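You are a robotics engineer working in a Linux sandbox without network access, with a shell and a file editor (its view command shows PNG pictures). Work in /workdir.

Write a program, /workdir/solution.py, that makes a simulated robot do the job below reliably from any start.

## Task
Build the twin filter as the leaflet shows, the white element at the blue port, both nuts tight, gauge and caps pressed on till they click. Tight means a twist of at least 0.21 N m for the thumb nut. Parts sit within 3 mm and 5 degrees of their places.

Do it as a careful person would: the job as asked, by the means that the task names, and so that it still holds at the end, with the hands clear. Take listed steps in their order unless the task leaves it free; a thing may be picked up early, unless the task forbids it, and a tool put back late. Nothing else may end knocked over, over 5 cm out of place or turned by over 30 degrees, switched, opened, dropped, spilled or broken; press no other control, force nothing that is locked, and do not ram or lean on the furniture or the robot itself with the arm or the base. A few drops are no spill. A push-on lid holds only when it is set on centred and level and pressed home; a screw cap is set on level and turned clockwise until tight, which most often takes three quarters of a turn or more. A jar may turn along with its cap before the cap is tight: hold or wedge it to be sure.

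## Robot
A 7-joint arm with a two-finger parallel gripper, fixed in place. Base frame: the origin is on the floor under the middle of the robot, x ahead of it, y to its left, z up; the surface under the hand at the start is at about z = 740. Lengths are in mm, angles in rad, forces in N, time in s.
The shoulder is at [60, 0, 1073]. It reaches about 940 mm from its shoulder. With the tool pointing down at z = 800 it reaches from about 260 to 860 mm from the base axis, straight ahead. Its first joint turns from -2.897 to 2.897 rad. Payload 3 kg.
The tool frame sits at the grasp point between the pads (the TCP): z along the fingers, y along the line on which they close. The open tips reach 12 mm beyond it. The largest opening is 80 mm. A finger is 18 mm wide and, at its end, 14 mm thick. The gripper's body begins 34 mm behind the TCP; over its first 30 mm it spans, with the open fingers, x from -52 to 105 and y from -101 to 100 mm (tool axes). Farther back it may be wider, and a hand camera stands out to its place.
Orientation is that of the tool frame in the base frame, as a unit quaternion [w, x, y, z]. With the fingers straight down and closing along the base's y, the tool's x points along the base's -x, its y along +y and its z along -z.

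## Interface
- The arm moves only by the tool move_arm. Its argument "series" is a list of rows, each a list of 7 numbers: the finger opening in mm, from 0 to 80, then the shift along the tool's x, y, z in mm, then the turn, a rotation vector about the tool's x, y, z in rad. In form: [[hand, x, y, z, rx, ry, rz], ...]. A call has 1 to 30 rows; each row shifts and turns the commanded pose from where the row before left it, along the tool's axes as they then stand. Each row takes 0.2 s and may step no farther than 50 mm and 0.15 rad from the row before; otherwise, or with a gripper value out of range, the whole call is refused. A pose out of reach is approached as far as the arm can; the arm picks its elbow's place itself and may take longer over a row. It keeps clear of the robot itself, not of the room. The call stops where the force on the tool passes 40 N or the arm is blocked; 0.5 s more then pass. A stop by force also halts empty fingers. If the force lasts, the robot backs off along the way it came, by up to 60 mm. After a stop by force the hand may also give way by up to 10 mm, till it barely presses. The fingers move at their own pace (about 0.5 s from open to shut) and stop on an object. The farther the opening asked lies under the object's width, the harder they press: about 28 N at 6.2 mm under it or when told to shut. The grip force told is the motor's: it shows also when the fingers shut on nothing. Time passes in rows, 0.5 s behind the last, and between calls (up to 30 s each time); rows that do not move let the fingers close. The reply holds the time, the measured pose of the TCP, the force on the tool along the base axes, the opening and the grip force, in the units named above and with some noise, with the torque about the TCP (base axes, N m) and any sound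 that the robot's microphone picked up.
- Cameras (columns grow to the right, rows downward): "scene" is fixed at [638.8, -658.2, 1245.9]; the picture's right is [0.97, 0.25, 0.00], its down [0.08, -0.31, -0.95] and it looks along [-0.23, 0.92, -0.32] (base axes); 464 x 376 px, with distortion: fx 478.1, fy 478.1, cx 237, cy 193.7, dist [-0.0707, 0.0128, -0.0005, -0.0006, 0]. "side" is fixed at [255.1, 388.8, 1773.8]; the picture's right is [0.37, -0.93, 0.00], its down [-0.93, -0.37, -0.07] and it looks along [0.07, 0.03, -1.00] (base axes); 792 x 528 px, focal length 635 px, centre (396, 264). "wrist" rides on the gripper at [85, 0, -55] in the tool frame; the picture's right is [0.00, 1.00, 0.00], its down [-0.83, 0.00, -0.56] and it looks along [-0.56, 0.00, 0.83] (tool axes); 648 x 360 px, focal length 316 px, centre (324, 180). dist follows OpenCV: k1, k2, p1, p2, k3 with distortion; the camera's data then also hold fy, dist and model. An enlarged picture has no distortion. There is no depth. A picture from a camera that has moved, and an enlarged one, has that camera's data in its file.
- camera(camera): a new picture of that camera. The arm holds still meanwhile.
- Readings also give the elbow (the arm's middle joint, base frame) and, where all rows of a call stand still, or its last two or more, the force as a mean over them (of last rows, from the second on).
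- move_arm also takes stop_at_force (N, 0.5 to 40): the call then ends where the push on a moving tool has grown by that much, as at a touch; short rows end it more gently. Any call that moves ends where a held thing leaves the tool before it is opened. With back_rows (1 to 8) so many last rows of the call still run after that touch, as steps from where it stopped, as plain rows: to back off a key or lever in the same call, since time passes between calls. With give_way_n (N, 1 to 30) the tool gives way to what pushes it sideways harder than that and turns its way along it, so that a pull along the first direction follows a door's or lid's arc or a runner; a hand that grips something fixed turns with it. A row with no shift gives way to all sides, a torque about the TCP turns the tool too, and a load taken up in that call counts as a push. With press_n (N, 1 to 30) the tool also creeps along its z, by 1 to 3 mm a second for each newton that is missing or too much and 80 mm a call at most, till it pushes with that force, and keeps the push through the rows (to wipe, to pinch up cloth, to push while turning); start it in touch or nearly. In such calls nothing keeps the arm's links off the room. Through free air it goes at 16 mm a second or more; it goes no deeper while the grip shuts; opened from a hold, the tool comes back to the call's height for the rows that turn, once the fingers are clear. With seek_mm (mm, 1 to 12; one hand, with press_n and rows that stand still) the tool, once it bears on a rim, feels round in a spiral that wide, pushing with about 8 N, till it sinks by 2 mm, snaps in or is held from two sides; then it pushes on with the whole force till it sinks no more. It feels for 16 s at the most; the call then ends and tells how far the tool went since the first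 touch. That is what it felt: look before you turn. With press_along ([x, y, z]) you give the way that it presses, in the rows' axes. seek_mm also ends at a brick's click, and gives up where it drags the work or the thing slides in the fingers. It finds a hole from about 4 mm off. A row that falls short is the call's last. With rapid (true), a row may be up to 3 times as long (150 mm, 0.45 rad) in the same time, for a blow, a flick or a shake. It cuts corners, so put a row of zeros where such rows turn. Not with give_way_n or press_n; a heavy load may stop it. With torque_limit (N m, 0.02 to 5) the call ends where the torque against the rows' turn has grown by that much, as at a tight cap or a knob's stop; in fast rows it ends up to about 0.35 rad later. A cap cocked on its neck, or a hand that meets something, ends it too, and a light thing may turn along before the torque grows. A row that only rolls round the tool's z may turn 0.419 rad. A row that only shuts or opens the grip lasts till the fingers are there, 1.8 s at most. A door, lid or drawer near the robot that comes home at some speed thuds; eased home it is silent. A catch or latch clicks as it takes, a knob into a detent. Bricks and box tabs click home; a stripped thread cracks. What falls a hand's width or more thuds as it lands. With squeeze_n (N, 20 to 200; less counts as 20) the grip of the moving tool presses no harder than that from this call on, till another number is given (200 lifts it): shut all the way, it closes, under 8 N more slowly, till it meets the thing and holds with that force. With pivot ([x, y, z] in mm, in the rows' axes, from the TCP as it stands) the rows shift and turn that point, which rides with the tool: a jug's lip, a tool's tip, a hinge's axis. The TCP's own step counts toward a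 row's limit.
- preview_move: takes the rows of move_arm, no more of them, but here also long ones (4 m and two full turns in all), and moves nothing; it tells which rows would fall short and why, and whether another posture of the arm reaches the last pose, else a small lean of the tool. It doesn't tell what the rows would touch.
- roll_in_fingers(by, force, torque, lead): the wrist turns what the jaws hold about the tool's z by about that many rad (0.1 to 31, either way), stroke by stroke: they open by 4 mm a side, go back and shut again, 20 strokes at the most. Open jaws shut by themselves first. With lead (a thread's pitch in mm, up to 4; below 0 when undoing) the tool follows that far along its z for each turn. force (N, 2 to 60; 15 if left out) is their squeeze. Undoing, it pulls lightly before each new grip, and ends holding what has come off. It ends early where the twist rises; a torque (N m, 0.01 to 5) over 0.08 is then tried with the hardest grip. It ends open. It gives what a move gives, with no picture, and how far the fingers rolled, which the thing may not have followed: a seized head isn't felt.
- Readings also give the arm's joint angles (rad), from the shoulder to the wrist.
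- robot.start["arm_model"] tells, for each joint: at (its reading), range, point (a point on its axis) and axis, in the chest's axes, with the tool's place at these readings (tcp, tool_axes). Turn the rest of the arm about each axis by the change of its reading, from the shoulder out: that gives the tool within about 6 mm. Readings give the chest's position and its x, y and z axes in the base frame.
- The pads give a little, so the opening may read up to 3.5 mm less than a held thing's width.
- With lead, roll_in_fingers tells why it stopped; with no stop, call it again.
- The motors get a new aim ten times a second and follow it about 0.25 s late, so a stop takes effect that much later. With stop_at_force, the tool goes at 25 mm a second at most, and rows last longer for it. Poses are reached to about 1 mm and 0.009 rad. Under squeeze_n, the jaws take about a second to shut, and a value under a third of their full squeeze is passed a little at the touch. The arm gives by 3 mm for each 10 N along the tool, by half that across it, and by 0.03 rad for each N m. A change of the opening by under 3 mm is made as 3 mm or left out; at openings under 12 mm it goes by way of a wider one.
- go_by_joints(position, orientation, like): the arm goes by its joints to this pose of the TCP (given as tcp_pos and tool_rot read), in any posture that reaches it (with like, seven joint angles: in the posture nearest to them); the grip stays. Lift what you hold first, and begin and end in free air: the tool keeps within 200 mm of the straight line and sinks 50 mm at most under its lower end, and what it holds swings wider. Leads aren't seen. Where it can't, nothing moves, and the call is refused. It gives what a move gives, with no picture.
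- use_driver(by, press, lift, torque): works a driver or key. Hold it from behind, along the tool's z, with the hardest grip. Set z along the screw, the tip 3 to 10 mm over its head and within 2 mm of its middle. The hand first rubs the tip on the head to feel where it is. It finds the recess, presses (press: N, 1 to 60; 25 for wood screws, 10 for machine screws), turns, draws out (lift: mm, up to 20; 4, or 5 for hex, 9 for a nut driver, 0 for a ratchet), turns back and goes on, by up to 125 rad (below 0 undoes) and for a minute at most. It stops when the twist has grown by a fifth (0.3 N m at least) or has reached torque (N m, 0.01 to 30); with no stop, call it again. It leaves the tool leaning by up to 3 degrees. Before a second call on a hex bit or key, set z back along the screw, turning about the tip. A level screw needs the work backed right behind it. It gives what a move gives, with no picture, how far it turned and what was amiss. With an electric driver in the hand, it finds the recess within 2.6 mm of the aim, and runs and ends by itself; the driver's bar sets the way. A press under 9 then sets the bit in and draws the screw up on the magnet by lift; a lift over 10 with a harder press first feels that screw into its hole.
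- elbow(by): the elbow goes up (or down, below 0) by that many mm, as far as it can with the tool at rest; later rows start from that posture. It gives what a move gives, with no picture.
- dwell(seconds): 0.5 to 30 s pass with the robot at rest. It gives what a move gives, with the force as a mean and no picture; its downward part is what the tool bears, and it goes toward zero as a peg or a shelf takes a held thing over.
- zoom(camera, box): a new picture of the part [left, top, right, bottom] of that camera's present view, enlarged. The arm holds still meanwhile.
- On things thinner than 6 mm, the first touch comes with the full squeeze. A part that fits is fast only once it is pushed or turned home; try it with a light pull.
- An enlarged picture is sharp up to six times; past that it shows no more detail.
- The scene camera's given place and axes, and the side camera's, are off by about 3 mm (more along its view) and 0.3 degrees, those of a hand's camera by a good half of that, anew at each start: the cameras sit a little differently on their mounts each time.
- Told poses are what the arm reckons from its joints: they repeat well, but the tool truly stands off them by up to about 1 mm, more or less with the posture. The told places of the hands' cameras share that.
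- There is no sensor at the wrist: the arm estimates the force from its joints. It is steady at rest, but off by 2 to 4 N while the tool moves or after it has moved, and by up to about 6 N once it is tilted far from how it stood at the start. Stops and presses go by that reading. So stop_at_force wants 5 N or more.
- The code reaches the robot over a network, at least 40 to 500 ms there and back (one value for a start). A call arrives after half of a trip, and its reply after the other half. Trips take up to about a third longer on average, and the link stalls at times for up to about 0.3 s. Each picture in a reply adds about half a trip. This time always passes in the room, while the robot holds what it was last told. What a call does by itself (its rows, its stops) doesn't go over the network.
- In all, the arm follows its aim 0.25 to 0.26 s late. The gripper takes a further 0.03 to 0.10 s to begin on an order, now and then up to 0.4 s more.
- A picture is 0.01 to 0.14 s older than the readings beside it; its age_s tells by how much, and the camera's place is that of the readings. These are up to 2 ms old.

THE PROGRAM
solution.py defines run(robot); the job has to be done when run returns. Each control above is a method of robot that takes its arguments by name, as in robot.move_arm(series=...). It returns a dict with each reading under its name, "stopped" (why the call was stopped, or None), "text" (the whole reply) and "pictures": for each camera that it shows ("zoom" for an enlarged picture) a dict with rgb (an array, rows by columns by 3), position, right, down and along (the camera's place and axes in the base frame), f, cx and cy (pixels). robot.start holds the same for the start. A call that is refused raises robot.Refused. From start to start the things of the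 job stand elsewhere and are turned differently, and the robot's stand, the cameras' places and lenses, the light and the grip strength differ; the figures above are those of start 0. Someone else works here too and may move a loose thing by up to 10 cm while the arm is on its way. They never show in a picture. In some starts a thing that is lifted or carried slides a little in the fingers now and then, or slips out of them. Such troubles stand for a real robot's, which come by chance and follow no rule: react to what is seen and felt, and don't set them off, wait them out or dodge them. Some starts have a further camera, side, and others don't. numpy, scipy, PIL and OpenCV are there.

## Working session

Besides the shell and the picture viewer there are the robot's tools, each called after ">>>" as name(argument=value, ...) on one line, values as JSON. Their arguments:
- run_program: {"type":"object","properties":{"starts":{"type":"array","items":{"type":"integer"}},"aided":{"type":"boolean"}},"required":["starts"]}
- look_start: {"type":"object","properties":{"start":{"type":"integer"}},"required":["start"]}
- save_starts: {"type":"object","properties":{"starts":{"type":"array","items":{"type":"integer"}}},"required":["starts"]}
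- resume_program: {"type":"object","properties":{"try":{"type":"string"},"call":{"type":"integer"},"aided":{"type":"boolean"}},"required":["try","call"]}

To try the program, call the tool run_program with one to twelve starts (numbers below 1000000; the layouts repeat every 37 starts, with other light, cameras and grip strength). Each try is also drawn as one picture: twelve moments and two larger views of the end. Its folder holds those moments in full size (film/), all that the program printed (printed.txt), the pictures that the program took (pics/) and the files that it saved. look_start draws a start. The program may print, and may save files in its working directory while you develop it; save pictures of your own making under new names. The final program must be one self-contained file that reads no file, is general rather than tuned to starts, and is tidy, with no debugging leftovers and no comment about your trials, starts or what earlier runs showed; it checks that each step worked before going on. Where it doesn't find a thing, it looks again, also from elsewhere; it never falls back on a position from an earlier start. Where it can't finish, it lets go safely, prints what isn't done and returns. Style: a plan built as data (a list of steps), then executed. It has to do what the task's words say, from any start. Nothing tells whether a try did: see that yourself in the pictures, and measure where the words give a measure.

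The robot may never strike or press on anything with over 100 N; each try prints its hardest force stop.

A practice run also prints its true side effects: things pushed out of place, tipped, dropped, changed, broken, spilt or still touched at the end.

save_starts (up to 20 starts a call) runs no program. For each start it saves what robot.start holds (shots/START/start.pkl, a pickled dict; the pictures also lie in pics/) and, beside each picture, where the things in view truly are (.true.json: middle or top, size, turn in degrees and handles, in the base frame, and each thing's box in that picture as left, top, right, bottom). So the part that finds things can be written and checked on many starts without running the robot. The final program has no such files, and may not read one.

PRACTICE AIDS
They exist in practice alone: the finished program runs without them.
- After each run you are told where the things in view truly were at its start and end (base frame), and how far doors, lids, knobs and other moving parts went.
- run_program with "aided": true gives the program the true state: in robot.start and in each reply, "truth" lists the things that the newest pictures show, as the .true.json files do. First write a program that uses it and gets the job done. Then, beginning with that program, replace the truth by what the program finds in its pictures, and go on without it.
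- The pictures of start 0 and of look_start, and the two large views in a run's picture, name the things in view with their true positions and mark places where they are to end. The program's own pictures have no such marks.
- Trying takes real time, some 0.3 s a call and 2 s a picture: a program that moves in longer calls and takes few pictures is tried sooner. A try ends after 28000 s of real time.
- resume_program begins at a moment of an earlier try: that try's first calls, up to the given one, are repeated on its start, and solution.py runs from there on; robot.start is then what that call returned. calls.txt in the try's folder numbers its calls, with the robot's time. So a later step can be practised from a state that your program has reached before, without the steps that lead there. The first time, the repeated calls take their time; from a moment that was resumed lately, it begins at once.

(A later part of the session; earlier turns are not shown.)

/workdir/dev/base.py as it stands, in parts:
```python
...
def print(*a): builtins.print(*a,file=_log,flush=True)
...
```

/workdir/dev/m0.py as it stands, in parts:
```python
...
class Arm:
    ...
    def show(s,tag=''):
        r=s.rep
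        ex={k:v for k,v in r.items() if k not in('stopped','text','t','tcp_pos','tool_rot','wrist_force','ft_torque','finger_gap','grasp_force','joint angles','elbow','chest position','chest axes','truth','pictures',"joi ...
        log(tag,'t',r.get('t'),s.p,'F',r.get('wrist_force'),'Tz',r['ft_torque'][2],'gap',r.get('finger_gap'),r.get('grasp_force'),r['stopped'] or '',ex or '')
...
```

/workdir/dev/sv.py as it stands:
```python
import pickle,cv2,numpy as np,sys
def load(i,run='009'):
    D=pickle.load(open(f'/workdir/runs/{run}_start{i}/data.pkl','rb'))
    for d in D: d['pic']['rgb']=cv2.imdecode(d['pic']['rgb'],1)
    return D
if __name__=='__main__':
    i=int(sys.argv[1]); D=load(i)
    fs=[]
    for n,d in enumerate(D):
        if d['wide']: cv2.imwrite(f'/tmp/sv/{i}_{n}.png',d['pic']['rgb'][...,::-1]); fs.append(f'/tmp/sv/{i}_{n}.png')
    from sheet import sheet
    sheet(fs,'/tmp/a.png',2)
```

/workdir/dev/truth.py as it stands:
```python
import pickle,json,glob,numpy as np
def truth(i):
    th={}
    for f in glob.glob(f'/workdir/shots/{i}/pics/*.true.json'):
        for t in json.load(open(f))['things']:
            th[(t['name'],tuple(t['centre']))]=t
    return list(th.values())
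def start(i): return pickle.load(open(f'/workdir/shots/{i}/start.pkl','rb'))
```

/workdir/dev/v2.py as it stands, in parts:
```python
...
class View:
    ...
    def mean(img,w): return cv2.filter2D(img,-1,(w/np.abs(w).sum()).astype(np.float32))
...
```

>>> run_program(starts=[0])

```text
start 0: the program ran to its end; ended at 43 s after 36 calls; force stops 0; side effects: none; picture: runs/010_start0/film.png
truly, at the start (base frame, mm): filter manifold middle [310.0, 423.0, 802.0], turned -45.0 degrees; seal ring middle [414.0, 590.0, 755.0], turned -52.0 degrees; support core middle [216.0, 308.0, 767.0], turned -69.0 degrees; white filter element middle [439.0, 272.0, 767.0], turned -27.0 degrees; polished tube middle [148.0, 436.0, 775.0], turned -123.0 degrees; tube lid middle [16.0, 565.0, 748.0], turned 36.0 degrees; seal ring middle [462.0, 529.0, 755.0], turned -52.0 degrees; support core middle [449.0, 166.0, 767.0], turned 115.0 degrees; black filter element middle [172.0, 610.0, 767.0], turned 28.0 degrees; polished tube middle [547.0, 301.0, 775.0], turned 160.0 degrees; tube lid middle [302.0, 222.0, 748.0], turned 88.0 degrees; thumb nut middle [298.0, 618.0, 749.0], turned -25.0 degrees; blue port cap middle [367.0, 650.0, 751.0], turned 63.0 degrees; thumb nut middle [589.0, 430.0, 749.0], turned -79.0 degrees; red port cap middle [553.0, 498.0, 751.0], turned 36.0 degrees; pressure gauge middle [636.0, 474.0, 756.0], turned -23.0 degrees
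truly, at the end (base frame, mm): filter manifold middle [310.0, 423.0, 802.0], turned -45.0 degrees; seal ring middle [414.0, 590.0, 755.0], turned -52.0 degrees; support core middle [216.0, 308.0, 767.0], turned -69.0 degrees; white filter element middle [439.0, 272.0, 767.0], turned -27.0 degrees; polished tube middle [148.0, 436.0, 775.0], turned -123.0 degrees; tube lid middle [16.0, 565.0, 748.0], turned 36.0 degrees; seal ring middle [462.0, 529.0, 755.0], turned -52.0 degrees; support core middle [449.0, 166.0, 767.0], turned 115.0 degrees; black filter element middle [172.0, 610.0, 767.0], turned 28.0 degrees; polished tube middle [547.0, 301.0, 775.0], turned 160.0 degrees; tube lid middle [302.0, 222.0, 748.0], turned 88.0 degrees; thumb nut middle [298.0, 618.0, 749.0], turned -25.0 degrees; blue port cap middle [367.0, 650.0, 751.0], turned 63.0 degrees; thumb nut middle [589.0, 430.0, 749.0], turned -79.0 degrees; red port cap middle [553.0, 498.0, 751.0], turned 36.0 degrees; pressure gauge middle [636.0, 474.0, 756.0], turned -23.0 degrees
```

```bash
cd /workdir && cat runs/010_start0/log.txt
```

```text
0 320 960 err [-0.55  0.25 -0.4 ] [ 0. -0.  0.] [-0.07, -0.686, -0.724, 2.896, -0.574, 0.88, 0.421] 1.3 None [0.8, -0.6, 0.7]
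0 280 960 err [-1.06  0.88 -0.6 ] [-0. -0.  0.] [-0.155, -0.859, -0.675, 3.005, -0.611, 0.967, 0.442] 0.9 None [0.7, 0.2, -0.6]
0 245 960 err [-0.59 -0.37 -0.2 ] [-0.  0.  0.] [0.155, -1.421, -1.042, 3.035, -1.03, 1.473, 0.766] 1.1 None [0.0, 0.3, 2.0]
0 245 900 err [-0.39 -0.07 54.9 ] [-0.  0.  0.] [0.194, -1.47, -1.091, 3.032, -1.08, 1.524, 0.796] 0.9 None [0.7, -0.3, 1.7]
0 245 860 err [-0.39 -0.17 94.9 ] [-0.  0.  0.] [0.194, -1.47, -1.091, 3.032, -1.08, 1.522, 0.796] 0.9 None [0.8, -0.3, 1.7]
0 245 800 err [ -0.39  -0.17 154.9 ] [-0.  0.  0.] [0.194, -1.47, -1.091, 3.032, -1.08, 1.522, 0.796] 0.9 None [0.9, -0.3, 1.7]
0 245 760 err [ -0.39  -0.17 194.9 ] [-0.  0.  0.] [0.194, -1.47, -1.091, 3.032, -1.08, 1.522, 0.796] 0.8 None [0.9, -0.3, 1.6]
0 215 760 err [ 22.56 -19.49 194.9 ] [-0.  0.  0.] [0.194, -1.47, -1.091, 3.032, -1.08, 1.522, 0.796] 0.9 None [0.7, -0.3, 1.6]
0 215 860 err [ 22.56 -19.49  94.9 ] [-0.  0.  0.] [0.194, -1.47, -1.091, 3.032, -1.08, 1.522, 0.796] 0.9 None [0.9, -0.3, 1.7]
0 215 900 err [ 22.56 -19.49  54.9 ] [-0.  0.  0.] [0.194, -1.47, -1.091, 3.032, -1.08, 1.522, 0.796] 0.8 None [0.8, -0.2, 1.6]
0 300 900 err [-41.65  34.87  53.9 ] [-0.  0.  0.] [0.194, -1.466, -1.096, 3.032, -1.086, 1.517, 0.796] 0.9 None [0.0, -0.4, 1.4]
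1.57 320 960 err [ 0.35 -0.15  0.2 ] [ 0.01  0.   -0.  ] [0.508, -1.45, -1.225, 2.805, -1.213, 1.567, -0.682] 1.2 None [1.4, -0.3, 1.3]
1.57 280 960 err [0.34 0.78 0.1 ] [0.   0.01 0.  ] [0.358, -1.452, -1.154, 2.922, -1.143, 1.546, -0.709] 0.9 None [-0.6, 0.1, 1.1]
1.57 245 960 err [ 0.11 -0.37  0.8 ] [0. 0. 0.] [0.202, -1.478, -1.07, 3.025, -1.066, 1.538, -0.768] 0.9 None [-0.9, -0.6, 0.7]
1.57 245 900 err [-0.09  0.43 53.8 ] [-0.  0. -0.] [0.197, -1.47, -1.096, 3.032, -1.086, 1.524, -0.771] 0.9 None [-1.7, 0.4, 2.1]
1.57 245 860 err [ 0.01  0.23 94.  ] [-0.  0. -0.] [0.197, -1.47, -1.096, 3.032, -1.086, 1.524, -0.771] 0.9 None [-1.8, 0.4, 2.0]
1.57 245 800 err [  0.01   0.23 154.  ] [-0.  0. -0.] [0.197, -1.47, -1.096, 3.032, -1.086, 1.524, -0.771] 0.8 None [-1.8, 0.4, 2.0]
1.57 245 760 err [  0.01   0.23 194.  ] [-0.  0. -0.] [0.197, -1.47, -1.096, 3.032, -1.086, 1.524, -0.771] 0.9 None [-1.7, 0.4, 2.0]
1.57 215 760 err [ 22.96 -19.09 194.  ] [-0.  0. -0.] [0.197, -1.47, -1.096, 3.032, -1.086, 1.524, -0.771] 0.9 None [-1.6, 0.3, 2.0]
1.57 215 860 err [ 22.96 -19.09  94.  ] [-0.  0. -0.] [0.197, -1.47, -1.096, 3.032, -1.086, 1.524, -0.771] 0.9 None [-1.6, 0.4, 2.1]
1.57 215 900 err [ 22.96 -19.09  54.  ] [-0.  0. -0.] [0.197, -1.47, -1.096, 3.032, -1.086, 1.524, -0.771] 0.9 None [-1.6, 0.3, 2.0]
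1.57 300 900 err [-42.05  35.67  54.  ] [-0.  0. -0.] [0.197, -1.47, -1.096, 3.032, -1.086, 1.524, -0.771] 0.8 None [-1.7, 0.3, 2.0]
3.1 320 960 err [-0.15  0.15  0.1 ] [0.   0.01 0.  ] [0.503, -1.452, -1.227, 2.805, -1.211, 1.564, -2.213] 1.3 None [0.5, -0.1, 1.0]
3.1 280 960 err [0.44 0.38 0.2 ] [0. 0. 0.] [0.353, -1.452, -1.155, 2.923, -1.143, 1.539, -2.248] 0.9 None [0.8, 0.1, 0.9]
3.1 245 960 err [ 0.41 -0.07 -0.2 ] [-0.  0. -0.] [0.197, -1.478, -1.072, 3.028, -1.068, 1.531, -2.304] 0.9 None [-0.9, 0.4, 1.6]
3.1 245 900 err [-0.59 -0.37 56.1 ] [ 0. -0.  0.] [0.19, -1.475, -1.089, 3.033, -1.08, 1.524, -2.306] 0.8 None [-1.1, -0.6, 2.2]
3.1 245 860 err [-0.49 -0.57 96.3 ] [ 0. -0.  0.] [0.19, -1.475, -1.087, 3.033, -1.08, 1.524, -2.306] 0.9 None [-1.0, -0.5, 2.2]
3.1 245 800 err [ -0.49  -0.47 156.2 ] [ 0. -0.  0.] [0.19, -1.475, -1.087, 3.033, -1.08, 1.524, -2.306] 0.9 None [-1.0, -0.6, 2.1]
3.1 245 760 err [ -0.49  -0.57 196.2 ] [ 0. -0.  0.] [0.19, -1.475, -1.087, 3.033, -1.08, 1.524, -2.306] 0.8 None [-1.1, -0.5, 2.1]
3.1 215 760 err [ 22.46 -19.79 196.2 ] [ 0. -0.  0.] [0.19, -1.475, -1.087, 3.033, -1.08, 1.524, -2.306] 0.9 None [-0.9, -0.6, 2.1]
3.1 215 860 err [ 22.46 -19.79  96.2 ] [ 0. -0.  0.] [0.19, -1.475, -1.087, 3.033, -1.08, 1.524, -2.306] 0.9 None [-1.1, -0.5, 2.1]
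3.1 215 900 err [ 22.46 -19.89  56.2 ] [ 0. -0.  0.] [0.19, -1.475, -1.087, 3.033, -1.08, 1.524, -2.306] 0.8 None [-0.9, -0.5, 2.1]
3.1 300 900 err [-40.55  33.67  54.3 ] [ 0. -0.  0.] [0.199, -1.466, -1.098, 3.028, -1.089, 1.517, -2.302] 0.9 None [-1.7, 0.8, 2.4]
```

```bash
cd /workdir && ls runs/008_start0 && grep -n "err" runs/008_start0/log.txt | tr '\n' ' ' && tail -42 runs/008_start0/log.txt | cut -c1-190
```

```text
calls.txt
film
film.png
log.txt
pics
printed.txt
solution.py
19:  err [0.2  0.66] 29:  err [ 0.17 -0.01] 39:  err [-0.5   0.46] 49:  err [-0.33 -0.25] 59:  err [-0.01 -0.42] 69:  err [0.25 0.39] 79:  err [-0.76  0.5 ] 89:  err [-0.66  0.49] 99:  err [-0.71  0.19] 119:  err [0.86 0.17] 135:  err [-0.03 -0.75] 148:  err [0.66 0.14] 161:  err [0.98 0.48] 
 open t 690.5 [359.2 391.6 865.9] F [-2.0, 0.6, 2.1] Tz -0.11 gap 40.5 0.1  {'stops so far': '2, the hardest at 40 N'}
  truth [('thumb nut', array([ 1.67, -0.55]), [849.0, 866.0], 0)]
  yaw 1.5543122344752192e-15 14.999999999999998
at pressure gauge t 696.2 [635.7 474.2 772.4] F [-1.1, 0.6, 0.6] Tz 0.08 gap 54.5 0.1  {'stops so far': '2, the hardest at 40 N'}
closed t 697.5 [635.7 474.  772.1] F [-1.6, 1.1, 0.2] Tz 0.1 gap 36.9 27.6  {'stops so far': '2, the hardest at 40 N'}
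  yaw 1.4000000000000028 0.3468607608845595
 over t 704.2 [288.7 400.9 820.6] F [-0.4, 1.0, 2.2] Tz 0.05 gap 36.8 27.3  {'stops so far': '2, the hardest at 40 N'}
  err [-0.03 -0.75]
 down t 705.9 [290.  401.4 804.4] F [-1.9, -0.5, 4.2] Tz -0.02 gap 36.8 27.8 stopped in row 3: the force on the tool changed by as much as was asked; the commanded pose now lies on the row's
  bottom 772.4
 press t 708.2 [289.9 401.4 803.2] F [-3.1, -5.3, 25.3] Tz -0.05 gap 36.8 27.5  {'heard': 'snap', 'stops so far': '2, the hardest at 40 N'}
  bottom 771.2
 relax t 709.1 [289.9 401.4 803.2] F [-3.1, -4.5, 23.5] Tz -0.08 gap 36.8 28.3  {'stops so far': '2, the hardest at 40 N'}
 open t 710.8 [289.9 401.3 803.2] F [-2.0, 1.0, 0.5] Tz -0.12 gap 47.9 0.1  {'stops so far': '2, the hardest at 40 N'}
  truth [('pressure gauge', array([1.27, 0.35]), [771.0, 804.0], 0)]
  yaw 1.5543122344752192e-15 14.999999999999998
at blue port cap t 717.2 [367.9 649.9 758.3] F [-0.4, 1.1, 1.3] Tz 0.04 gap 36.9 0.0  {'stops so far': '2, the hardest at 40 N'}
closed t 718.5 [367.8 649.7 758.2] F [-0.5, 0.9, 1.0] Tz 0.05 gap 20.3 28.1  {'stops so far': '2, the hardest at 40 N'}
  yaw 0.5500000000000018 2.2117098340390617
 over t 723.6 [235.5 514.8 807.2] F [-1.5, 0.6, 2.2] Tz -0.01 gap 20.3 28.0  {'stops so far': '2, the hardest at 40 N'}
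  err [0.66 0.14]
 down t 725.4 [237.4 515.1 789.2] F [2.1, 3.2, -0.2] Tz -0.03 gap 20.3 28.5 stopped in row 3: the force on the tool changed by as much as was asked; the commanded pose now lies on the row's 
  bottom 770.2
 press t 727.6 [237.3 515.6 787.5] F [1.1, -5.4, 23.7] Tz 0.08 gap 20.4 27.9  {'stops so far': '2, the hardest at 40 N'}
  bottom 768.5
 relax t 728.5 [237.3 515.6 787.5] F [1.2, -6.1, 24.7] Tz -0.01 gap 20.4 28.0  {'stops so far': '2, the hardest at 40 N'}
 open t 730.2 [237.3 515.5 787.5] F [-1.1, 0.3, 2.3] Tz 0.05 gap 31.4 0.1  {'stops so far': '2, the hardest at 40 N'}
  truth [('blue port cap', array([2.17, 0.29]), [771.0, 793.0], 0)]
  yaw 1.5543122344752192e-15 14.999999999999998
at red port cap t 736.8 [552.9 499.  758.7] F [-2.0, 0.5, 2.1] Tz 0.04 gap 37.4 0.0  {'stops so far': '2, the hardest at 40 N'}
closed t 738.1 [553.1 498.7 758.7] F [-1.7, 1.2, 1.2] Tz 0.03 gap 20.1 28.2  {'stops so far': '2, the hardest at 40 N'}
  yaw -0.9999999999999993 2.6193532301452445
 over t 743.6 [402.9 348.4 807. ] F [-0.2, 0.5, 2.4] Tz 0.07 gap 20.1 28.5  {'stops so far': '2, the hardest at 40 N'}
  err [0.98 0.48]
 down t 744.8 [402.9 347.5 801.9] F [-1.2, 0.9, 2.7] Tz 0.06 gap 20.1 27.7 stopped in row 2: the force on the tool changed by as much as was asked; the commanded pose now lies on the row's l
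  bottom 782.9
 press t 747.1 [402.8 346.2 788.2] F [-3.4, -9.6, 23.6] Tz 0.06 gap 20.1 28.1  {'heard': 'snap', 'stops so far': '2, the hardest at 40 N'}
  bottom 769.2
 relax t 748.0 [403.  346.1 788.1] F [-4.1, -8.5, 24.5] Tz 0.05 gap 20.1 27.6  {'stops so far': '2, the hardest at 40 N'}
 open t 749.7 [403.  345.9 788. ] F [-1.1, 1.7, 2.0] Tz -0.05 gap 31.1 0.0  {'stops so far': '2, the hardest at 40 N'}
  truth [('red port cap', array([ 0.06, -1.07]), [771.0, 793.0], 0)]
```

```bash
cd /workdir && python3 - <<'E'
import pickle
s=pickle.load(open('shots/0/start.pkl','rb')); print(s.keys()); print({k:v for k,v in s['pictures']['wrist'].items() if k!='rgb'}); print(s['text'][:900])
import json,glob
print(json.load(open(glob.glob('shots/0/pics/*side*.true.json')[0]))['things'][:2])
E
grep -n "roll" runs/008_start0/log.txt | cut -c1-260
```

```text
dict_keys(['stopped', 'text', 't', 'tcp_pos', 'tool_rot', 'wrist_force', 'ft_torque', 'finger_gap', 'grasp_force', 'joint angles', 'elbow', 'chest position', 'chest axes', 'pictures', 'arm_model'])
{'position': array([  -4.9,  367.2, 1109. ]), 'right': array([-0.0025,  1.    , -0.0012]), 'down': array([0.8274, 0.0028, 0.5616]), 'along': array([ 5.616e-01,  4.000e-04, -8.274e-01]), 'f': 316.2, 'cx': 324.0, 'cy': 180.0, 'age_s': 0.038}
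t: 0.0
tcp_pos: [80.2, 366.7, 1054.4]
tool_rot: [0.0, -0.001, 1.0, -0.001]
wrist_force: [0.0, 0.0, 0.0]
ft_torque: [0.0, 0.0, 0.0]
finger_gap: 80.0
grasp_force: 0.0
joint angles: [1.283, -0.557, 0.223, 2.646, 0.136, 1.045, 1.401]
elbow: [15.1, -89.0, 1383.9]
chest position: [-0.1, -0.0, 1072.9]
chest axes: [[1.0, 0.0, 0.0], [0.0, 1.0, 0.0], [0.0, 0.0, 1.0]]
[{'name': 'filter manifold', 'centre': [310.0, 423.0, 802.0], 'size': [290.0, 100.0, 123.0], 'yaw': -45.0, 'tilt': 0, 'foot_top_z': [740.0, 863.0], 'box': [292, 206, 484, 335]}, {'name': 'seal ring', 'centre': [414.0, 590.0, 755.0], 'size': [58.0, 58.0, 4.0], 'yaw': -52.0, 'tilt': 0, 'foot_top_z': [753.0, 757.0], 'box': [298, 155, 334, 190]}]
102: roll t 261.1 [280.8 470.  877.8] F [-0.5, 1.2, 0.7] Tz 0.05 gap 46.5 0.0  {'stops so far': '2, the hardest at 40 N', 'fingers rolled': 17.453, 'strokes': 7}
104: roll t 321.9 [281.2 469.9 880. ] F [-0.6, 2.4, 1.5] Tz -0.08 gap 45.4 0.0  {'stops so far': '2, the hardest at 40 N', 'fingers rolled': 15.708, 'strokes': 6}
106: roll t 383.0 [281.1 469.7 882.5] F [-1.8, 1.4, -0.3] Tz -0.01 gap 45.4 0.0  {'stops so far': '2, the hardest at 40 N', 'fingers rolled': 15.533, 'strokes': 6}
108: roll t 451.8 [282.  470.1 881.2] F [-0.7, 1.4, 1.8] Tz 0.12 gap 42.4 0.1  {'stops so far': '2, the hardest at 40 N', 'fingers rolled': 15.708, 'strokes': 6}
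110: roll t 511.3 [281.8 470.2 877.9] F [0.2, 1.1, -0.3] Tz -0.09 gap 42.3 0.1  {'stops so far': '2, the hardest at 40 N', 'fingers rolled': 15.708, 'strokes': 6}
122: roll t 586.2 [358.8 391.6 868.1] F [-1.8, 1.3, 2.0] Tz 0.04 gap 42.6 0.1  {'stops so far': '2, the hardest at 40 N', 'fingers rolled': 17.453, 'strokes': 7}
124: roll t 645.6 [358.5 391.9 866.1] F [-0.6, 1.2, 1.1] Tz -0.03 gap 42.6 0.0  {'stops so far': '2, the hardest at 40 N', 'fingers rolled': 15.708, 'strokes': 6}
126: roll t 689.5 [359.2 391.5 865.9] F [-1.9, 0.7, 2.0] Tz -0.13 gap 43.5 0.1 the twist at the wrist rose to the torque asked for {'stops so far': '2, the hardest at 40 N', 'fingers rolled': 5.236, 'strokes': 5}
```

```bash
cd /workdir/dev && python3 - <<'E'
from truth import *
from scipy.spatial.transform import Rotation
np.set_printoptions(precision=3,suppress=True,linewidth=200)
for i in range(20):
    s=start(i); p=s['pictures']['wrist']; w,*v=s['tool_rot']; R=Rotation.from_quat([*v,w]).as_matrix()
    print(i,p['rgb'].shape,p['f'],p['cx'],p['cy'],[k for k in p if k not in('rgb','position','right','down','along','f','cx','cy','age_s')],R.T@(p['position']-s['tcp_pos']),R.T@p['along'],s['tcp_pos'],s['arm_model']['point'][0],s['chest position'])
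E
```

```text
0 (360, 648, 3) 316.2 324.0 180.0 [] [ 85.099   0.561 -54.601] [-0.562  0.001  0.827] [80.2, 366.7, 1054.4] [60.0, 0.0, 0.0] [-0.1, -0.0, 1072.9]
1 (360, 648, 3) 316.2 324.0 180.0 [] [ 84.8  -0.4 -54.5] [-0.563 -0.001  0.827] [134.3, 493.8, 1020.0] [60.0, 0.0, 0.0] [0.1, -0.1, 1073.0]
2 (360, 648, 3) 316.2 324.0 180.0 [] [ 85.1  -0.4 -54.4] [-0.563  0.002  0.827] [486.2, 263.0, 1039.7] [60.0, 0.0, 0.0] [-0.0, -0.1, 1073.0]
3 (360, 648, 3) 316.2 324.0 180.0 [] [ 85.7    -0.029 -54.5  ] [-0.561 -0.001  0.828] [125.3, 360.8, 1003.3] [60.0, 0.0, 0.0] [0.1, -0.1, 1073.1]
4 (360, 648, 3) 316.2 324.0 180.0 [] [ 85.4   0.5 -54.6] [-0.563  0.002  0.827] [363.0, 322.1, 1059.2] [60.0, 0.0, 0.0] [0.1, -0.1, 1073.0]
5 (360, 648, 3) 316.2 324.0 180.0 [] [ 85.3  -0.5 -54.5] [-0.562  0.     0.827] [389.4, 275.8, 988.8] [60.0, 0.0, 0.0] [0.1, -0.2, 1073.0]
6 (360, 648, 3) 316.2 324.0 180.0 [] [ 85.001  -0.23  -54.6  ] [-0.562 -0.001  0.827] [118.0, 512.9, 990.3] [60.0, 0.0, 0.0] [-0.1, 0.0, 1073.1]
7 (360, 648, 3) 316.2 324.0 180.0 [] [ 85.6   0.4 -54.2] [-0.561 -0.     0.828] [415.1, 131.8, 993.9] [60.0, 0.0, 0.0] [-0.1, 0.1, 1072.9]
8 (360, 648, 3) 316.2 324.0 180.0 [] [ 85.1   0.5 -54.6] [-0.562  0.     0.827] [275.5, -359.6, 1003.8] [60.0, 0.0, 0.0] [-0.1, 0.2, 1072.9]
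9 (360, 648, 3) 316.2 324.0 180.0 [] [ 85.906   1.088 -53.925] [-0.563 -0.001  0.826] [112.8, 531.6, 1093.1] [60.0, 0.0, 0.0] [0.2, -0.1, 1073.0]
10 (360, 648, 3) 316.2 324.0 180.0 [] [ 85.091   0.491 -54.571] [-0.563  0.001  0.826] [97.9, 461.4, 1055.5] [60.0, 0.0, 0.0] [0.0, 0.1, 1073.0]
11 (360, 648, 3) 316.2 324.0 180.0 [] [ 85.792  -0.228 -54.572] [-0.561 -0.001  0.828] [519.8, 208.5, 992.8] [60.0, 0.0, 0.0] [-0.3, 0.0, 1073.0]
12 (360, 648, 3) 316.2 324.0 180.0 [] [ 85.094   0.298 -54.569] [-0.561  0.     0.828] [429.1, 44.0, 1080.9] [60.0, 0.0, 0.0] [-0.2, 0.0, 1072.9]
13 (360, 648, 3) 316.2 324.0 180.0 [] [ 84.4  -0.2 -54.6] [-0.563 -0.     0.827] [139.1, 413.9, 1024.8] [60.0, 0.0, 0.0] [-0.1, 0.1, 1073.0]
14 (360, 648, 3) 316.2 324.0 180.0 [] [ 85.2     0.609 -54.599] [-0.562 -0.001  0.827] [144.6, 379.2, 1019.6] [60.0, 0.0, 0.0] [0.1, -0.1, 1073.2]
15 (360, 648, 3) 316.2 324.0 180.0 [] [ 85.51    0.039 -54.629] [-0.563 -0.001  0.826] [397.7, 277.4, 1062.7] [60.0, 0.0, 0.0] [-0.0, -0.0, 1072.9]
16 (360, 648, 3) 316.2 324.0 180.0 [] [ 84.8    0.07 -54.5 ] [-0.563 -0.     0.827] [330.4, 452.2, 1077.4] [60.0, 0.0, 0.0] [-0.1, 0.2, 1073.0]
17 (360, 648, 3) 316.2 324.0 180.0 [] [ 84.7     0.069 -54.6  ] [-0.563 -0.001  0.826] [452.4, 25.8, 1057.4] [60.0, 0.0, 0.0] [-0.0, 0.1, 1073.0]
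18 (360, 648, 3) 316.2 324.0 180.0 [] [ 84.7  -0.1 -54.6] [-0.562  0.002  0.827] [220.3, 348.0, 1044.8] [60.0, 0.0, 0.0] [-0.1, 0.1, 1073.0]
19 (360, 648, 3) 316.2 324.0 180.0 [] [ 85.291   0.4   -54.571] [-0.562  0.     0.827] [183.8, 373.9, 1045.9] [60.0, 0.0, 0.0] [0.1, -0.0, 1072.9]
```

```bash
cd /workdir/dev && cat > main.py <<'E'
"""Builds the twin filter, by the hand camera and the arm's sense of force.

Lengths are in mm, angles in rad and forces in N; places are in the base frame.
"""
from dataclasses import dataclass

import cv2
import numpy as np
from scipy.optimize import least_squares
from scipy.spatial.transform import Rotation

# ------------------------------------------------------------------ the kit and the plan

BENCH = 740.0
INF = np.inf


@dataclass(frozen=True)
class Kind:
    """A kind of part. All are round and wait upright."""
    name: str
    radius: float
    height: float
    grip: float      # how far under its top face the TCP takes it
    circles: tuple   # its edges seen from above: (radius, depth under the top face)
    face: tuple      # the radii between which its colour is read
    colour: tuple    # the bounds of that colour, as View.tones gives it
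    count: int = 1
    foot: float = BENCH


WHITE = ((0.35, -0.3, -0.25), (INF, -0.06, 0.25))
STEEL = ((-0.5, -0.3, -0.25), (INF, -0.07, 0.25))
BLACK = ((-INF, -0.3, -0.25), (0.15, -0.07, 0.25))
SHADE = ((-INF, -0.17, -0.25), (-0.1, INF, 0.25))
BRASS = ((-0.3, -0.2, 0.0), (INF, INF, INF))
BLUE = ((-INF, -INF, -INF), (INF, INF, -0.35))
RED = ((-INF, -INF, 0.35), (INF, -0.2, INF))

RING = Kind("seal ring", 29, 4, -6.5, ((29, 2), (25, 2)), (26, 28), RED, 2, 753)
CORE = Kind("support core", 10, 55, 1, ((10, 0), (5, 0)), (6.5, 9), STEEL, 2)
WHITE_ELEMENT = Kind("white element", 21, 55, 1, ((21, 0), (11, 0)), (13, 19), WHITE)
BLACK_ELEMENT = Kind("black element", 21, 55, 1, ((21, 0), (11, 0)), (13, 19), BLACK)
TUBE = Kind("tube", 28, 70, 6, ((28, 0), (25.5, 0)), (0, 22), SHADE, 2)
LID = Kind("lid", 28, 16, 1, ((28, 0), (4.75, 0)), (8, 25), STEEL, 2)
NUT = Kind("thumb nut", 15, 17, 2, ((15, 0), (4, 0)), (7, 13), BRASS, 2)
GAUGE = Kind("gauge", 19, 33, -1, ((19, 0), (16.5, 0)), (0, 13), WHITE)
BLUE_CAP = Kind("blue cap", 10.5, 22, 0, ((10.3, 0),), (0, 8), BLUE)
RED_CAP = Kind("red cap", 10.5, 22, 0, ((10.3, 0),), (0, 8), RED)
KINDS = (RING, CORE, WHITE_ELEMENT, BLACK_ELEMENT, TUBE, LID, NUT, GAUGE, BLUE_CAP, RED_CAP)


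@dataclass(frozen=True)
class Site:
    """A stud or a nipple on the manifold."""
    name: str
    at: tuple        # along and across the manifold, from its middle
    top: float       # the height of its tip
    radius: float
    tip: tuple       # the edges of its tip and of its foot, as Kind.circles
    foot: tuple


PLATE, PLATE_TOP = (145, 50), 766
BOSS_RADIUS, BOSS_TOP = 24.3, 777
STUD = (863, 4, ((3, 0), (4, 1)), ((22.5, 86), (24.3, 87.8)))
PORT = (785, 7, ((5.3, 0), (6.8, 1.5)), ((12, 15),))
BLUE_PORT = Site("blue port", (-118, 12), *PORT)
BLUE_STUD = Site("stud at the blue port", (-55, 12), *STUD)
GAUGE_PORT = Site("gauge port", (0, -30), 785, 5, ((3.3, 0), (4.8, 1.5)), ())
RED_STUD = Site("stud at the red port", (55, 12), *STUD)
RED_PORT = Site("red port", (118, 12), *PORT)
SITES = (BLUE_PORT, BLUE_STUD, GAUGE_PORT, RED_STUD, RED_PORT)


@dataclass(frozen=True)
class Step:
    action: str      # the method of Job that fits the part
    kind: Kind
    site: Site
    top: float       # the height of the part's top face once it is home


PLAN = [
    Step("hook_on", RING, BLUE_STUD, 770),
    Step("hook_on", RING, RED_STUD, 770),
    Step("slide_on", CORE, BLUE_STUD, 832),
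    Step("slide_on", CORE, RED_STUD, 832),
    Step("slide_on", WHITE_ELEMENT, BLUE_STUD, 832),
    Step("slide_on", BLACK_ELEMENT, RED_STUD, 832),
    Step("slide_on", TUBE, BLUE_STUD, 840),
    Step("slide_on", TUBE, RED_STUD, 840),
    Step("slide_on", LID, BLUE_STUD, 849),
    Step("slide_on", LID, RED_STUD, 849),
    Step("screw_on", NUT, BLUE_STUD, 866),
    Step("screw_on", NUT, RED_STUD, 866),
    Step("press_on", GAUGE, GAUGE_PORT, 804),
    Step("press_on", BLUE_CAP, BLUE_PORT, 793),
    Step("press_on", RED_CAP, RED_PORT, 793),
]

TRIES = 5            # for each step
NUT_TORQUE = 0.35    # N m
NUT_PITCH = 1.25
RING_LEAN = 0.52     # lets the stud pass the hand while a ring goes down it
CLEAR = 880.0        # over everything on the manifold
CRUISE = 955.0       # the TCP's height on the way


class Setback(Exception):
    """Something didn't go as meant."""


# ------------------------------------------------------------------ geometry

UP = np.array([0.0, 0.0, 1.0])


def turn(vector):
    return Rotation.from_rotvec(vector).as_matrix()


def unit(angle):
    return np.array([np.cos(angle), np.sin(angle)])


def attitude(yaw, lean=0.0):
    """Tool axes with the camera side toward yaw, and the fingers leaning that way."""
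    x = np.array([*unit(yaw), 0.0])
    return np.stack([x, np.cross(x, UP), -UP], 1) @ turn([0, lean, 0])


def yaw_and_lean(axes):
    yaw = np.arctan2(axes[0, 1], -axes[1, 1])
    return yaw, np.arctan2(axes[:2, 2] @ unit(yaw), -axes[2, 2])


def on_manifold(pose, at):
    """The place of a point of a manifold that stands at pose (x, y, yaw)."""
    return pose[:2] + at[0] * unit(pose[2]) + at[1] * unit(pose[2] + np.pi / 2)


def shell(x0, x1, y0, y1, z0, z1):
    """Points on the sides and the front of a box in the tool frame."""
    ticks = [np.linspace(a, b, int((b - a) / 7) + 2) for a, b in ((x0, x1), (y0, y1), (z0, z1))]
    points = np.stack(np.meshgrid(*ticks, indexing="ij"), -1)
    outer = np.ones(points.shape[:3], bool)
    outer[1:-1, 1:-1, :-1] = False
    return points[outer]


CAMERA = np.array([85.0, 0.0, -55.0])
BODY = np.vstack([shell(*box) for box in (
    (-18, 18, -102, 102, -45, -35), (-21, 21, -102, 102, -70, -62), (-25, 25, -102, 102, -95, -88),
    (-52, -29, -16, 16, -84, -46), (88, 102, -13, 13, -56, -49), (76, 111, -13, 13, -84, -58),
    (30, 80, -6, 6, -84, -72), (-44, 44, -30, 30, -114, -108))])
FINGER = np.vstack([shell(*box) for box in (
    (-9.5, 9.5, 0, 14.5, -7, 12), (-11, 11, 8, 21, -20, -8), (-11, 11, 12, 27, -34, -18))])


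def hand_points(opening):
    finger = FINGER + [0, opening / 2, 0]
    return np.vstack([BODY, finger, finger * [1, -1, 1]])


# ------------------------------------------------------------------ seeing

class View:
    """A picture of the hand camera, and where it was taken from."""

    def __init__(self, picture, tool_axes, mount):
        self.picture, self.tool_axes = picture, tool_axes
        self.logs = np.log(picture["rgb"].astype(np.float32) + 10)
        self.correct(mount)

    def correct(self, mount):
        """Allows for the camera's shift and turn on its mount (tool axes)."""
        told, tool = self.picture, self.tool_axes
        axes = np.array([told["right"], told["down"], told["along"]]) @ tool @ turn(-mount[3:]) @ tool.T
        lens = np.array([[told["f"], 0, told["cx"] - 0.5], [0, told["f"], told["cy"] - 0.5], [0, 0, 1]])
        self.eye = told["position"] + tool @ mount[:3]
        self.matrix = lens @ axes

    def project(self, points):
        rays = (points - self.eye) @ self.matrix.T
        return rays[..., :2] / rays[..., 2:]

    def ground(self, pixels, z):
        """The points at height z that these pixels show."""
        rays = np.insert(pixels, 2, 1, -1) @ np.linalg.inv(self.matrix).T
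        return self.eye + rays * (z - self.eye[2]) / rays[..., 2:]

    def edges(self, centre, blur):
        """How strongly edges run across each direction, from 0 to 1, at a scale of blur mm."""
        sigma = max(1.0, blur * self.picture["f"] / np.linalg.norm(centre - self.eye))
        xx, yy, xy = gradient_products(cv2.GaussianBlur(self.logs, (0, 0), sigma))
        peak = cv2.dilate(xx + yy, np.ones((2 * int(1.5 * sigma) + 1,) * 2))
        return cv2.merge([xx - yy, 2 * xy]) / (peak + (0.04 / sigma) ** 2)[..., None]


def gradient_products(image):
    gx, gy = cv2.Scharr(image, -1, 1, 0) / 32, cv2.Scharr(image, -1, 0, 1) / 32
    return (gx * gx).sum(-1), (gy * gy).sum(-1), (gx * gy).sum(-1)


def fit(views, circles, centre, spans, axes=attitude(0)):
    """Fits coaxial circles to the edges in the views.

    It searches by spans along the three axes and, in mm at the rim, in tilt about the second.
    It gives the centre, the tilt and the share of the outline that was found.
    """
    rim = circles[0][0]
    angle = np.linspace(0, 2 * np.pi, 48, endpoint=False)
    points = np.vstack([np.c_[r * unit(angle).T, np.full(48, depth)] for r, depth in circles])
    along = np.tile(np.c_[unit(angle + np.pi / 2).T, np.zeros(48)], (len(circles), 1))
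    best, spans = np.zeros(4), np.array(spans, float)
    for step, blur in ((0.8, 0.5), (0.2, 0.15)):
        ticks = [np.arange(-np.ceil(s / step), np.ceil(s / step) + 1) * step for s in spans]
        tries = best + np.stack(np.meshgrid(*ticks), -1).reshape(-1, 4)
        tilted = axes @ turn(np.outer(tries[:, 3] / rim, [0, 1, 0]))
        places = (centre + tries[:, :3] @ axes.T)[:, None] + points @ tilted.transpose(0, 2, 1)
        scores = 0
        for view in views:
            pixels = view.project(places)
            way = view.project(places + 0.1 * along @ tilted.transpose(0, 2, 1)) - pixels
            double = 2 * np.arctan2(way[..., 1], way[..., 0]) + np.pi
            seen = cv2.remap(view.edges(centre, blur), pixels.astype(np.float32), None, cv2.INTER_LINEAR)
            scores = scores + (seen[..., 0] * np.cos(double) + seen[..., 1] * np.sin(double)).mean(1)
        best, spans = tries[scores.argmax()], np.minimum(spans, 1.0)
        if step > 0.5:
            share = scores.max() / len(views)
    return centre + axes @ best[:3], best[3] / rim, share


class Overview(View):
    """A whole picture from high up, with its colours taken against the bench's green."""
    FINGERS = np.array([[278, 252], [378, 252], [386, 300], [440, 360], [216, 360], [270, 300]])

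    def __init__(self, picture, tool_axes, mount):
        super().__init__(picture, tool_axes, mount)
        red, green, blue = cv2.split(self.logs)
        tones = cv2.merge([(red + green + blue) / 3, green - (red + blue) / 2, red - blue])
        soft = cv2.blur(tones, (3, 3))
        greens = (soft[..., 1] > 0.09) & (np.abs(soft[..., 2]) < 0.3)
        bench = np.median(soft[greens], 0) if greens.sum() > 2000 else np.float32([4.7, 0.17, 0])
        self.tones = tones - bench      # lightness, greenness and warmth
        light, greenness, warmth = cv2.split(soft - bench)
        self.valid = np.pad(np.ones(np.subtract(light.shape, 4), np.float32), 2)
        cv2.fillPoly(self.valid, [self.FINGERS], 0)
        self.bare = self.valid * ((greenness > -0.085) & (np.abs(warmth) < 0.2) & (light < 0.5))


class Chart:
    """The bench from above, put together from overviews."""
    CELL = 1.5

    def __init__(self, views):
        self.views = views
        eyes = np.array([view.eye[:2] for view in views])
        self.corner = eyes.min(0) - 400
        self.size = tuple(((eyes.max(0) + 400 - self.corner) / self.CELL).astype(int))
        y, x = np.mgrid[-36:37, -36:37].astype(np.float32) * self.CELL
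        self.radius, self.angle = np.hypot(x, y), np.arctan2(y, x)

    def place(self, row, column):
        return self.corner + self.CELL * np.stack([column, row], -1)

    def read(self, image, places):
        column, row = np.clip((places[..., :2] - self.corner) / self.CELL, 0, np.subtract(self.size, 1)).T
        return image[row.astype(int), column.astype(int)].T

    def flatten(self, view, image, z):
        cells = np.c_[self.CELL * np.eye(3)[:, :2], [*self.corner, z] - view.eye]
        return cv2.warpPerspective(image, view.matrix @ cells, self.size,
                                   flags=cv2.INTER_LINEAR | cv2.WARP_INVERSE_MAP)

    def layer(self, z):
        """The mean over the views, at height z, of edge directions, bare bench and tones."""
        total, weight = 0, 1e-3
        for view in self.views:
            tones = self.flatten(view, view.tones, z)
            valid = cv2.erode(self.flatten(view, view.valid, z), None)[..., None]
            xx, yy, xy = gradient_products(tones)
            strength = xx + yy + 0.04 ** 2
            total = total + valid * cv2.merge([(xx - yy) / strength, 2 * xy / strength,
                                               self.flatten(view, view.bare, z), *cv2.split(tones)])
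            weight = weight + valid
        total = total / weight
        return total[..., :2], total[..., 2], total[..., 3:]

    def band(self, image, inner, outer):
        kernel = np.float32((self.radius >= inner) & (self.radius <= outer))
        return cv2.filter2D(image, -1, kernel / kernel.sum())

    def sightings(self, kind):
        """The likeliest places of upright parts of a kind, as (score, kind, top)."""
        z = kind.foot + kind.height
        edges, bare, tones = self.layer(z)
        score = 0
        for radius, _ in kind.circles:
            ring = np.exp(-(self.radius - radius) ** 2 / 2)
            ring /= ring.sum() * len(kind.circles)
            score += cv2.filter2D(edges[..., 0], -1, ring * np.cos(2 * self.angle))
            score += cv2.filter2D(edges[..., 1], -1, ring * np.sin(2 * self.angle))
        colour = self.band(tones, *kind.face)
        score *= ((colour > kind.colour[0]) & (colour < kind.colour[1])).all(-1)
        if kind is not RING:
            score *= self.band(bare, kind.radius + 5, kind.radius + 20) > 0.25
        found = []
        while score.max() > 0.42 and len(found) < 8:
            row, column = np.unravel_index(score.argmax(), score.shape)
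            found.append((score.max(), kind, np.array([*self.place(row, column), z])))
            cv2.circle(score, (int(column), int(row)), 12, 0, -1)
        return found

    def manifold(self):
        """The pose of the plate: a rectangle with bare bench round it, blue at its first end."""
        _, bare, tones = self.layer(PLATE_TOP)
        coarse = cv2.resize(bare, None, fx=0.5, fy=0.5, interpolation=cv2.INTER_AREA)
        offsets = np.mgrid[-60:61, -60:61][::-1].transpose(1, 2, 0) * 2 * self.CELL
        best = (0.45, None)
        for yaw in np.radians(np.arange(0, 180, 2)):
            outside = np.maximum(np.abs(offsets @ unit(yaw)) - PLATE[0],
                                 np.abs(offsets @ unit(yaw + np.pi / 2)) - PLATE[1])
            border, inside = (outside > 0) & (outside < 12), (outside < 0) & (outside > -12)
            score = cv2.filter2D(coarse, -1, np.float32(border / border.sum() - inside / inside.sum()))
            if score.max() > best[0]:
                row, column = np.unravel_index(score.argmax(), score.shape)
                best = (score.max(), np.array([*self.place(2 * row + 0.5, 2 * column + 0.5), yaw]))
        if best[1] is None:
            return None
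        warmth = self.band(tones[..., 2], 0, 14)

        def contrast(pose):
            ports = np.array([on_manifold(pose, port.at) for port in (BLUE_PORT, RED_PORT)])
            return np.diff(self.read(warmth, ports))[0]
        return max(best[1], best[1] + [0, 0, np.pi], key=contrast)

    def scenery(self, manifold, hub):
        """How far each cell lies within bare bench, and the height of large things such as the leaflet."""
        def disc(diameter):
            return cv2.getStructuringElement(cv2.MORPH_ELLIPSE, (int(diameter / self.CELL) | 1,) * 2)
        bare = np.uint8(np.max([self.flatten(view, view.bare, BENCH) for view in self.views], 0) > 0.5)
        cells = cv2.findNonZero(cv2.morphologyEx(bare, cv2.MORPH_OPEN, disc(25)))[:, 0]
        tall = cv2.fillConvexPoly(np.zeros_like(bare), cv2.convexHull(cells), 1) & (1 - bare)
        tones = self.layer(BENCH)[2]
        tall[(tones[..., 0] < -0.2) & (tones[..., 2] > -0.25)] = 0
        plate = [on_manifold(manifold, np.add(PLATE, 15) * way) for way in ((1, 1), (1, -1), (-1, -1), (-1, 1))]
        cv2.fillConvexPoly(tall, np.int32((plate - self.corner) / self.CELL), 0)
        tall = cv2.morphologyEx(tall, cv2.MORPH_CLOSE, disc(8))
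        tall &= cv2.dilate(cv2.morphologyEx(tall, cv2.MORPH_OPEN, disc(66)), disc(32))
        tall = cv2.dilate(cv2.morphologyEx(tall, cv2.MORPH_CLOSE, disc(40)), disc(10))
        ways = self.place(cells[:, 1], cells[:, 0]) - hub
        back = ways[np.linalg.norm(ways, axis=1).argmin()]
        heights = BENCH + 15.0 * tall
        for depth in range(4, 132, 4):      # the leaflet leans back, away from the robot
            shift = back / np.linalg.norm(back) * depth / self.CELL
            tall = tall & cv2.warpAffine(np.uint8(heights > BENCH), np.c_[np.eye(2), shift], self.size)
            heights += 8 * tall
        return cv2.distanceTransform(bare, cv2.DIST_L2, 5) * self.CELL, heights


# ------------------------------------------------------------------ the arm

class Arm:
    """Moves the hand between poses of the base frame, and takes pictures with it."""
    TWISTS = (-1.7, 3.3)     # the range of the hand's yaw, from where the camera faces the robot

    def __init__(self, robot):
        self.robot = robot
        self.note(robot.start)
        self.opening = min(80.0, self.gap)
        self.shoulder = np.add(robot.start["chest position"], robot.start["arm_model"]["point"][0])
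        self.mount = np.zeros(6)
        self.lens = View(robot.start["pictures"]["wrist"], self.axes, self.mount).matrix @ self.axes
        self.sounds = ""

    def note(self, reply):
        w, *xyz = reply["tool_rot"]
        self.at, self.axes = np.array(reply["tcp_pos"], float), Rotation.from_quat([*xyz, w]).as_matrix()
        self.gap, self.stopped = reply["finger_gap"], reply.get("stopped")
        self.sounds = getattr(self, "sounds", "") + str(reply.get("heard", ""))
        return reply

    def polar(self, at, axes):
        """A pose as bearing, radius and height about the shoulder, and the hand's twist and lean."""
        x, y = at[:2] - self.shoulder[:2]
        bearing, (yaw, lean) = np.arctan2(y, x), yaw_and_lean(axes)
        twist = (yaw - bearing - np.pi + 2.35) % (2 * np.pi) - 2.35
        return np.array([bearing, np.hypot(x, y), at[2], twist, lean])

    def pose(self, bearing, radius, z, twist, lean):
        at = np.array([*(self.shoulder[:2] + radius * unit(bearing)), z])
        return at, attitude(bearing + np.pi + twist, lean)

    def reach_to_spare(self, at, axes):
        """How far the wrist's middle stays within its least and greatest distance from the shoulder."""
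        way = at - 210 * axes[:, 2] - self.shoulder
        along = way @ axes[:, 2]
        distance = np.hypot(along, np.linalg.norm(way - along * axes[:, 2]) - 88)
        return min(717 - distance, distance - 200)

    def move(self, *poses, stride=45.0, **options):
        """Goes straight from pose to pose, and tells whether it got through."""
        at, axes, rows = self.at, self.axes, []
        for goal, goal_axes in poses:
            spin = Rotation.from_matrix(axes.T @ goal_axes).as_rotvec()
            count = int(np.ceil(max(1, np.linalg.norm(goal - at) / stride, np.linalg.norm(spin) / 0.14)))
            for _ in range(count):
                rows.append([float(v) for v in (self.opening, *((goal - at) / count @ axes), *(spin / count))])
                axes = axes @ turn(spin / count)
            at = goal
        for first in range(0, len(rows), 30):
            self.note(self.robot.move_arm(series=rows[first:first + 30], **options))
            if self.stopped:
                return False
        return np.linalg.norm(self.at - at) < 6

    def go(self, *poses, stride=45.0):
        """A move through free air."""
        if not self.move(*poses, stride=stride):
            raise Setback(f"the arm didn't get through ({self.stopped or 'out of reach'})")

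    def sweep(self, *corners):
        """Goes round the shoulder from one polar pose to the next."""
        here, poses = self.polar(self.at, self.axes), []
        for there in corners:
            way = there - here
            length = np.linalg.norm([way[0] * max(here[1], there[1]), way[1], way[2]])
            count = int(np.ceil(max(length / 44, np.hypot(way[0] + way[3], way[4]) / 0.135)))
            poses += [self.pose(*(here + way * (i + 1) / count)) for i in range(count)]
            here = there
        self.go(*poses)

    def travel(self, at, axes):
        """Goes up, round the shoulder at a middling radius, and down to a pose."""
        here, there = self.polar(self.at, self.axes), self.polar(at, axes)
        z = max(CRUISE, min(here[2], there[2]))
        corners = np.array([here, here, there, there, there])
        corners[:4, 2] = np.maximum(corners[:4, 2], z)
        corners[1:3, 1] = np.clip(corners[1:3, 1], 380, 620)
        self.sweep(*corners)

    def rise(self, z):
        self.go((np.array([*self.at[:2], max(z, self.at[2])]), self.axes), stride=30)

    def hold(self, opening=None, rows=2, **options):
        """Stands still, while the fingers move or the tool presses."""
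        self.opening = self.opening if opening is None else opening
        self.note(self.robot.move_arm(series=[[float(self.opening), 0, 0, 0, 0, 0, 0]] * rows, **options))

    def overview(self):
        return Overview(self.robot.camera(camera="wrist")["pictures"]["wrist"], self.axes, self.mount)

    def zoom(self, point, radius):
        """An enlarged picture of what lies within radius of a point, if that is in sight."""
        u, v, depth = self.lens @ ((point - self.at) @ self.axes - CAMERA)
        u, v, half = u / depth, v / depth, max(30, radius * 330 / depth)
        if not (depth > 0 and 10 < u < 638 and 10 < v < 350):
            return None
        box = [max(0, u - 1.8 * half), max(0, v - half), min(648, u + 1.8 * half), min(360, v + half)]
        reply = self.robot.zoom(camera="wrist", box=[float(edge) for edge in box])
        return View(reply["pictures"]["zoom"], self.axes, self.mount)


# ------------------------------------------------------------------ the job

@dataclass(eq=False)
class Part:
    kind: Kind
    top: np.ndarray           # the middle of its top face: in the tool frame while it is held
    lean: float = 0.0         # while it is held: the hand's lean at which it is upright
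    first_seen: tuple = None  # while it is held: how the camera saw it as it was taken


class Job:
    FOUND = 0.4      # the share of an outline that counts as seeing it

    def __init__(self, robot):
        self.arm = Arm(robot)
        self.done = []           # steps
        self.loose = []          # parts on the bench
        self.held = None
        self.manifold = None     # its pose
        self.chart = self.free = self.heights = None

    # -------------------------------------------------------------- finding things

    def survey(self, shift=0.0):
        """Looks over the whole bench from above, and finds the manifold and the loose parts."""
        arm, views = self.arm, []
        start = arm.polar(arm.at, arm.axes)
        arm.sweep(np.array([*start[:2], max(start[2], CRUISE), *start[3:]]),
                  np.array([start[0], 570, 1110, *start[3:]]))
        ahead, seen, station = {0}, set(), 0
        while ahead:
            station = min(ahead, key=lambda k: abs(k - station) + 0.1 * k)
            seen.add(station)
            bearing = start[0] + 0.35 * (station + shift)
            arm.sweep(np.array([bearing, 570, 1110, np.pi / 2, 0.6]))
            views.append(arm.overview())
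            bench = views[-1].ground(np.argwhere(views[-1].bare[::4, ::4])[:, ::-1] * 4.0, BENCH)
            ways = (bench - arm.shoulder)[:, :2] @ [1, 1j] / np.exp(1j * bearing)
            for side in (-1, 1):
                goes_on = ((np.abs(ways) < 900) & (side * np.angle(ways) > 0.22)).sum() > 300
                if abs(bearing + 0.35 * side) < 2.4 and (goes_on or not any(v.bare.mean() > 0.1 for v in views)):
                    ahead.add(station + side)
            ahead -= seen
        self.chart = Chart(views)
        manifold = self.chart.manifold()
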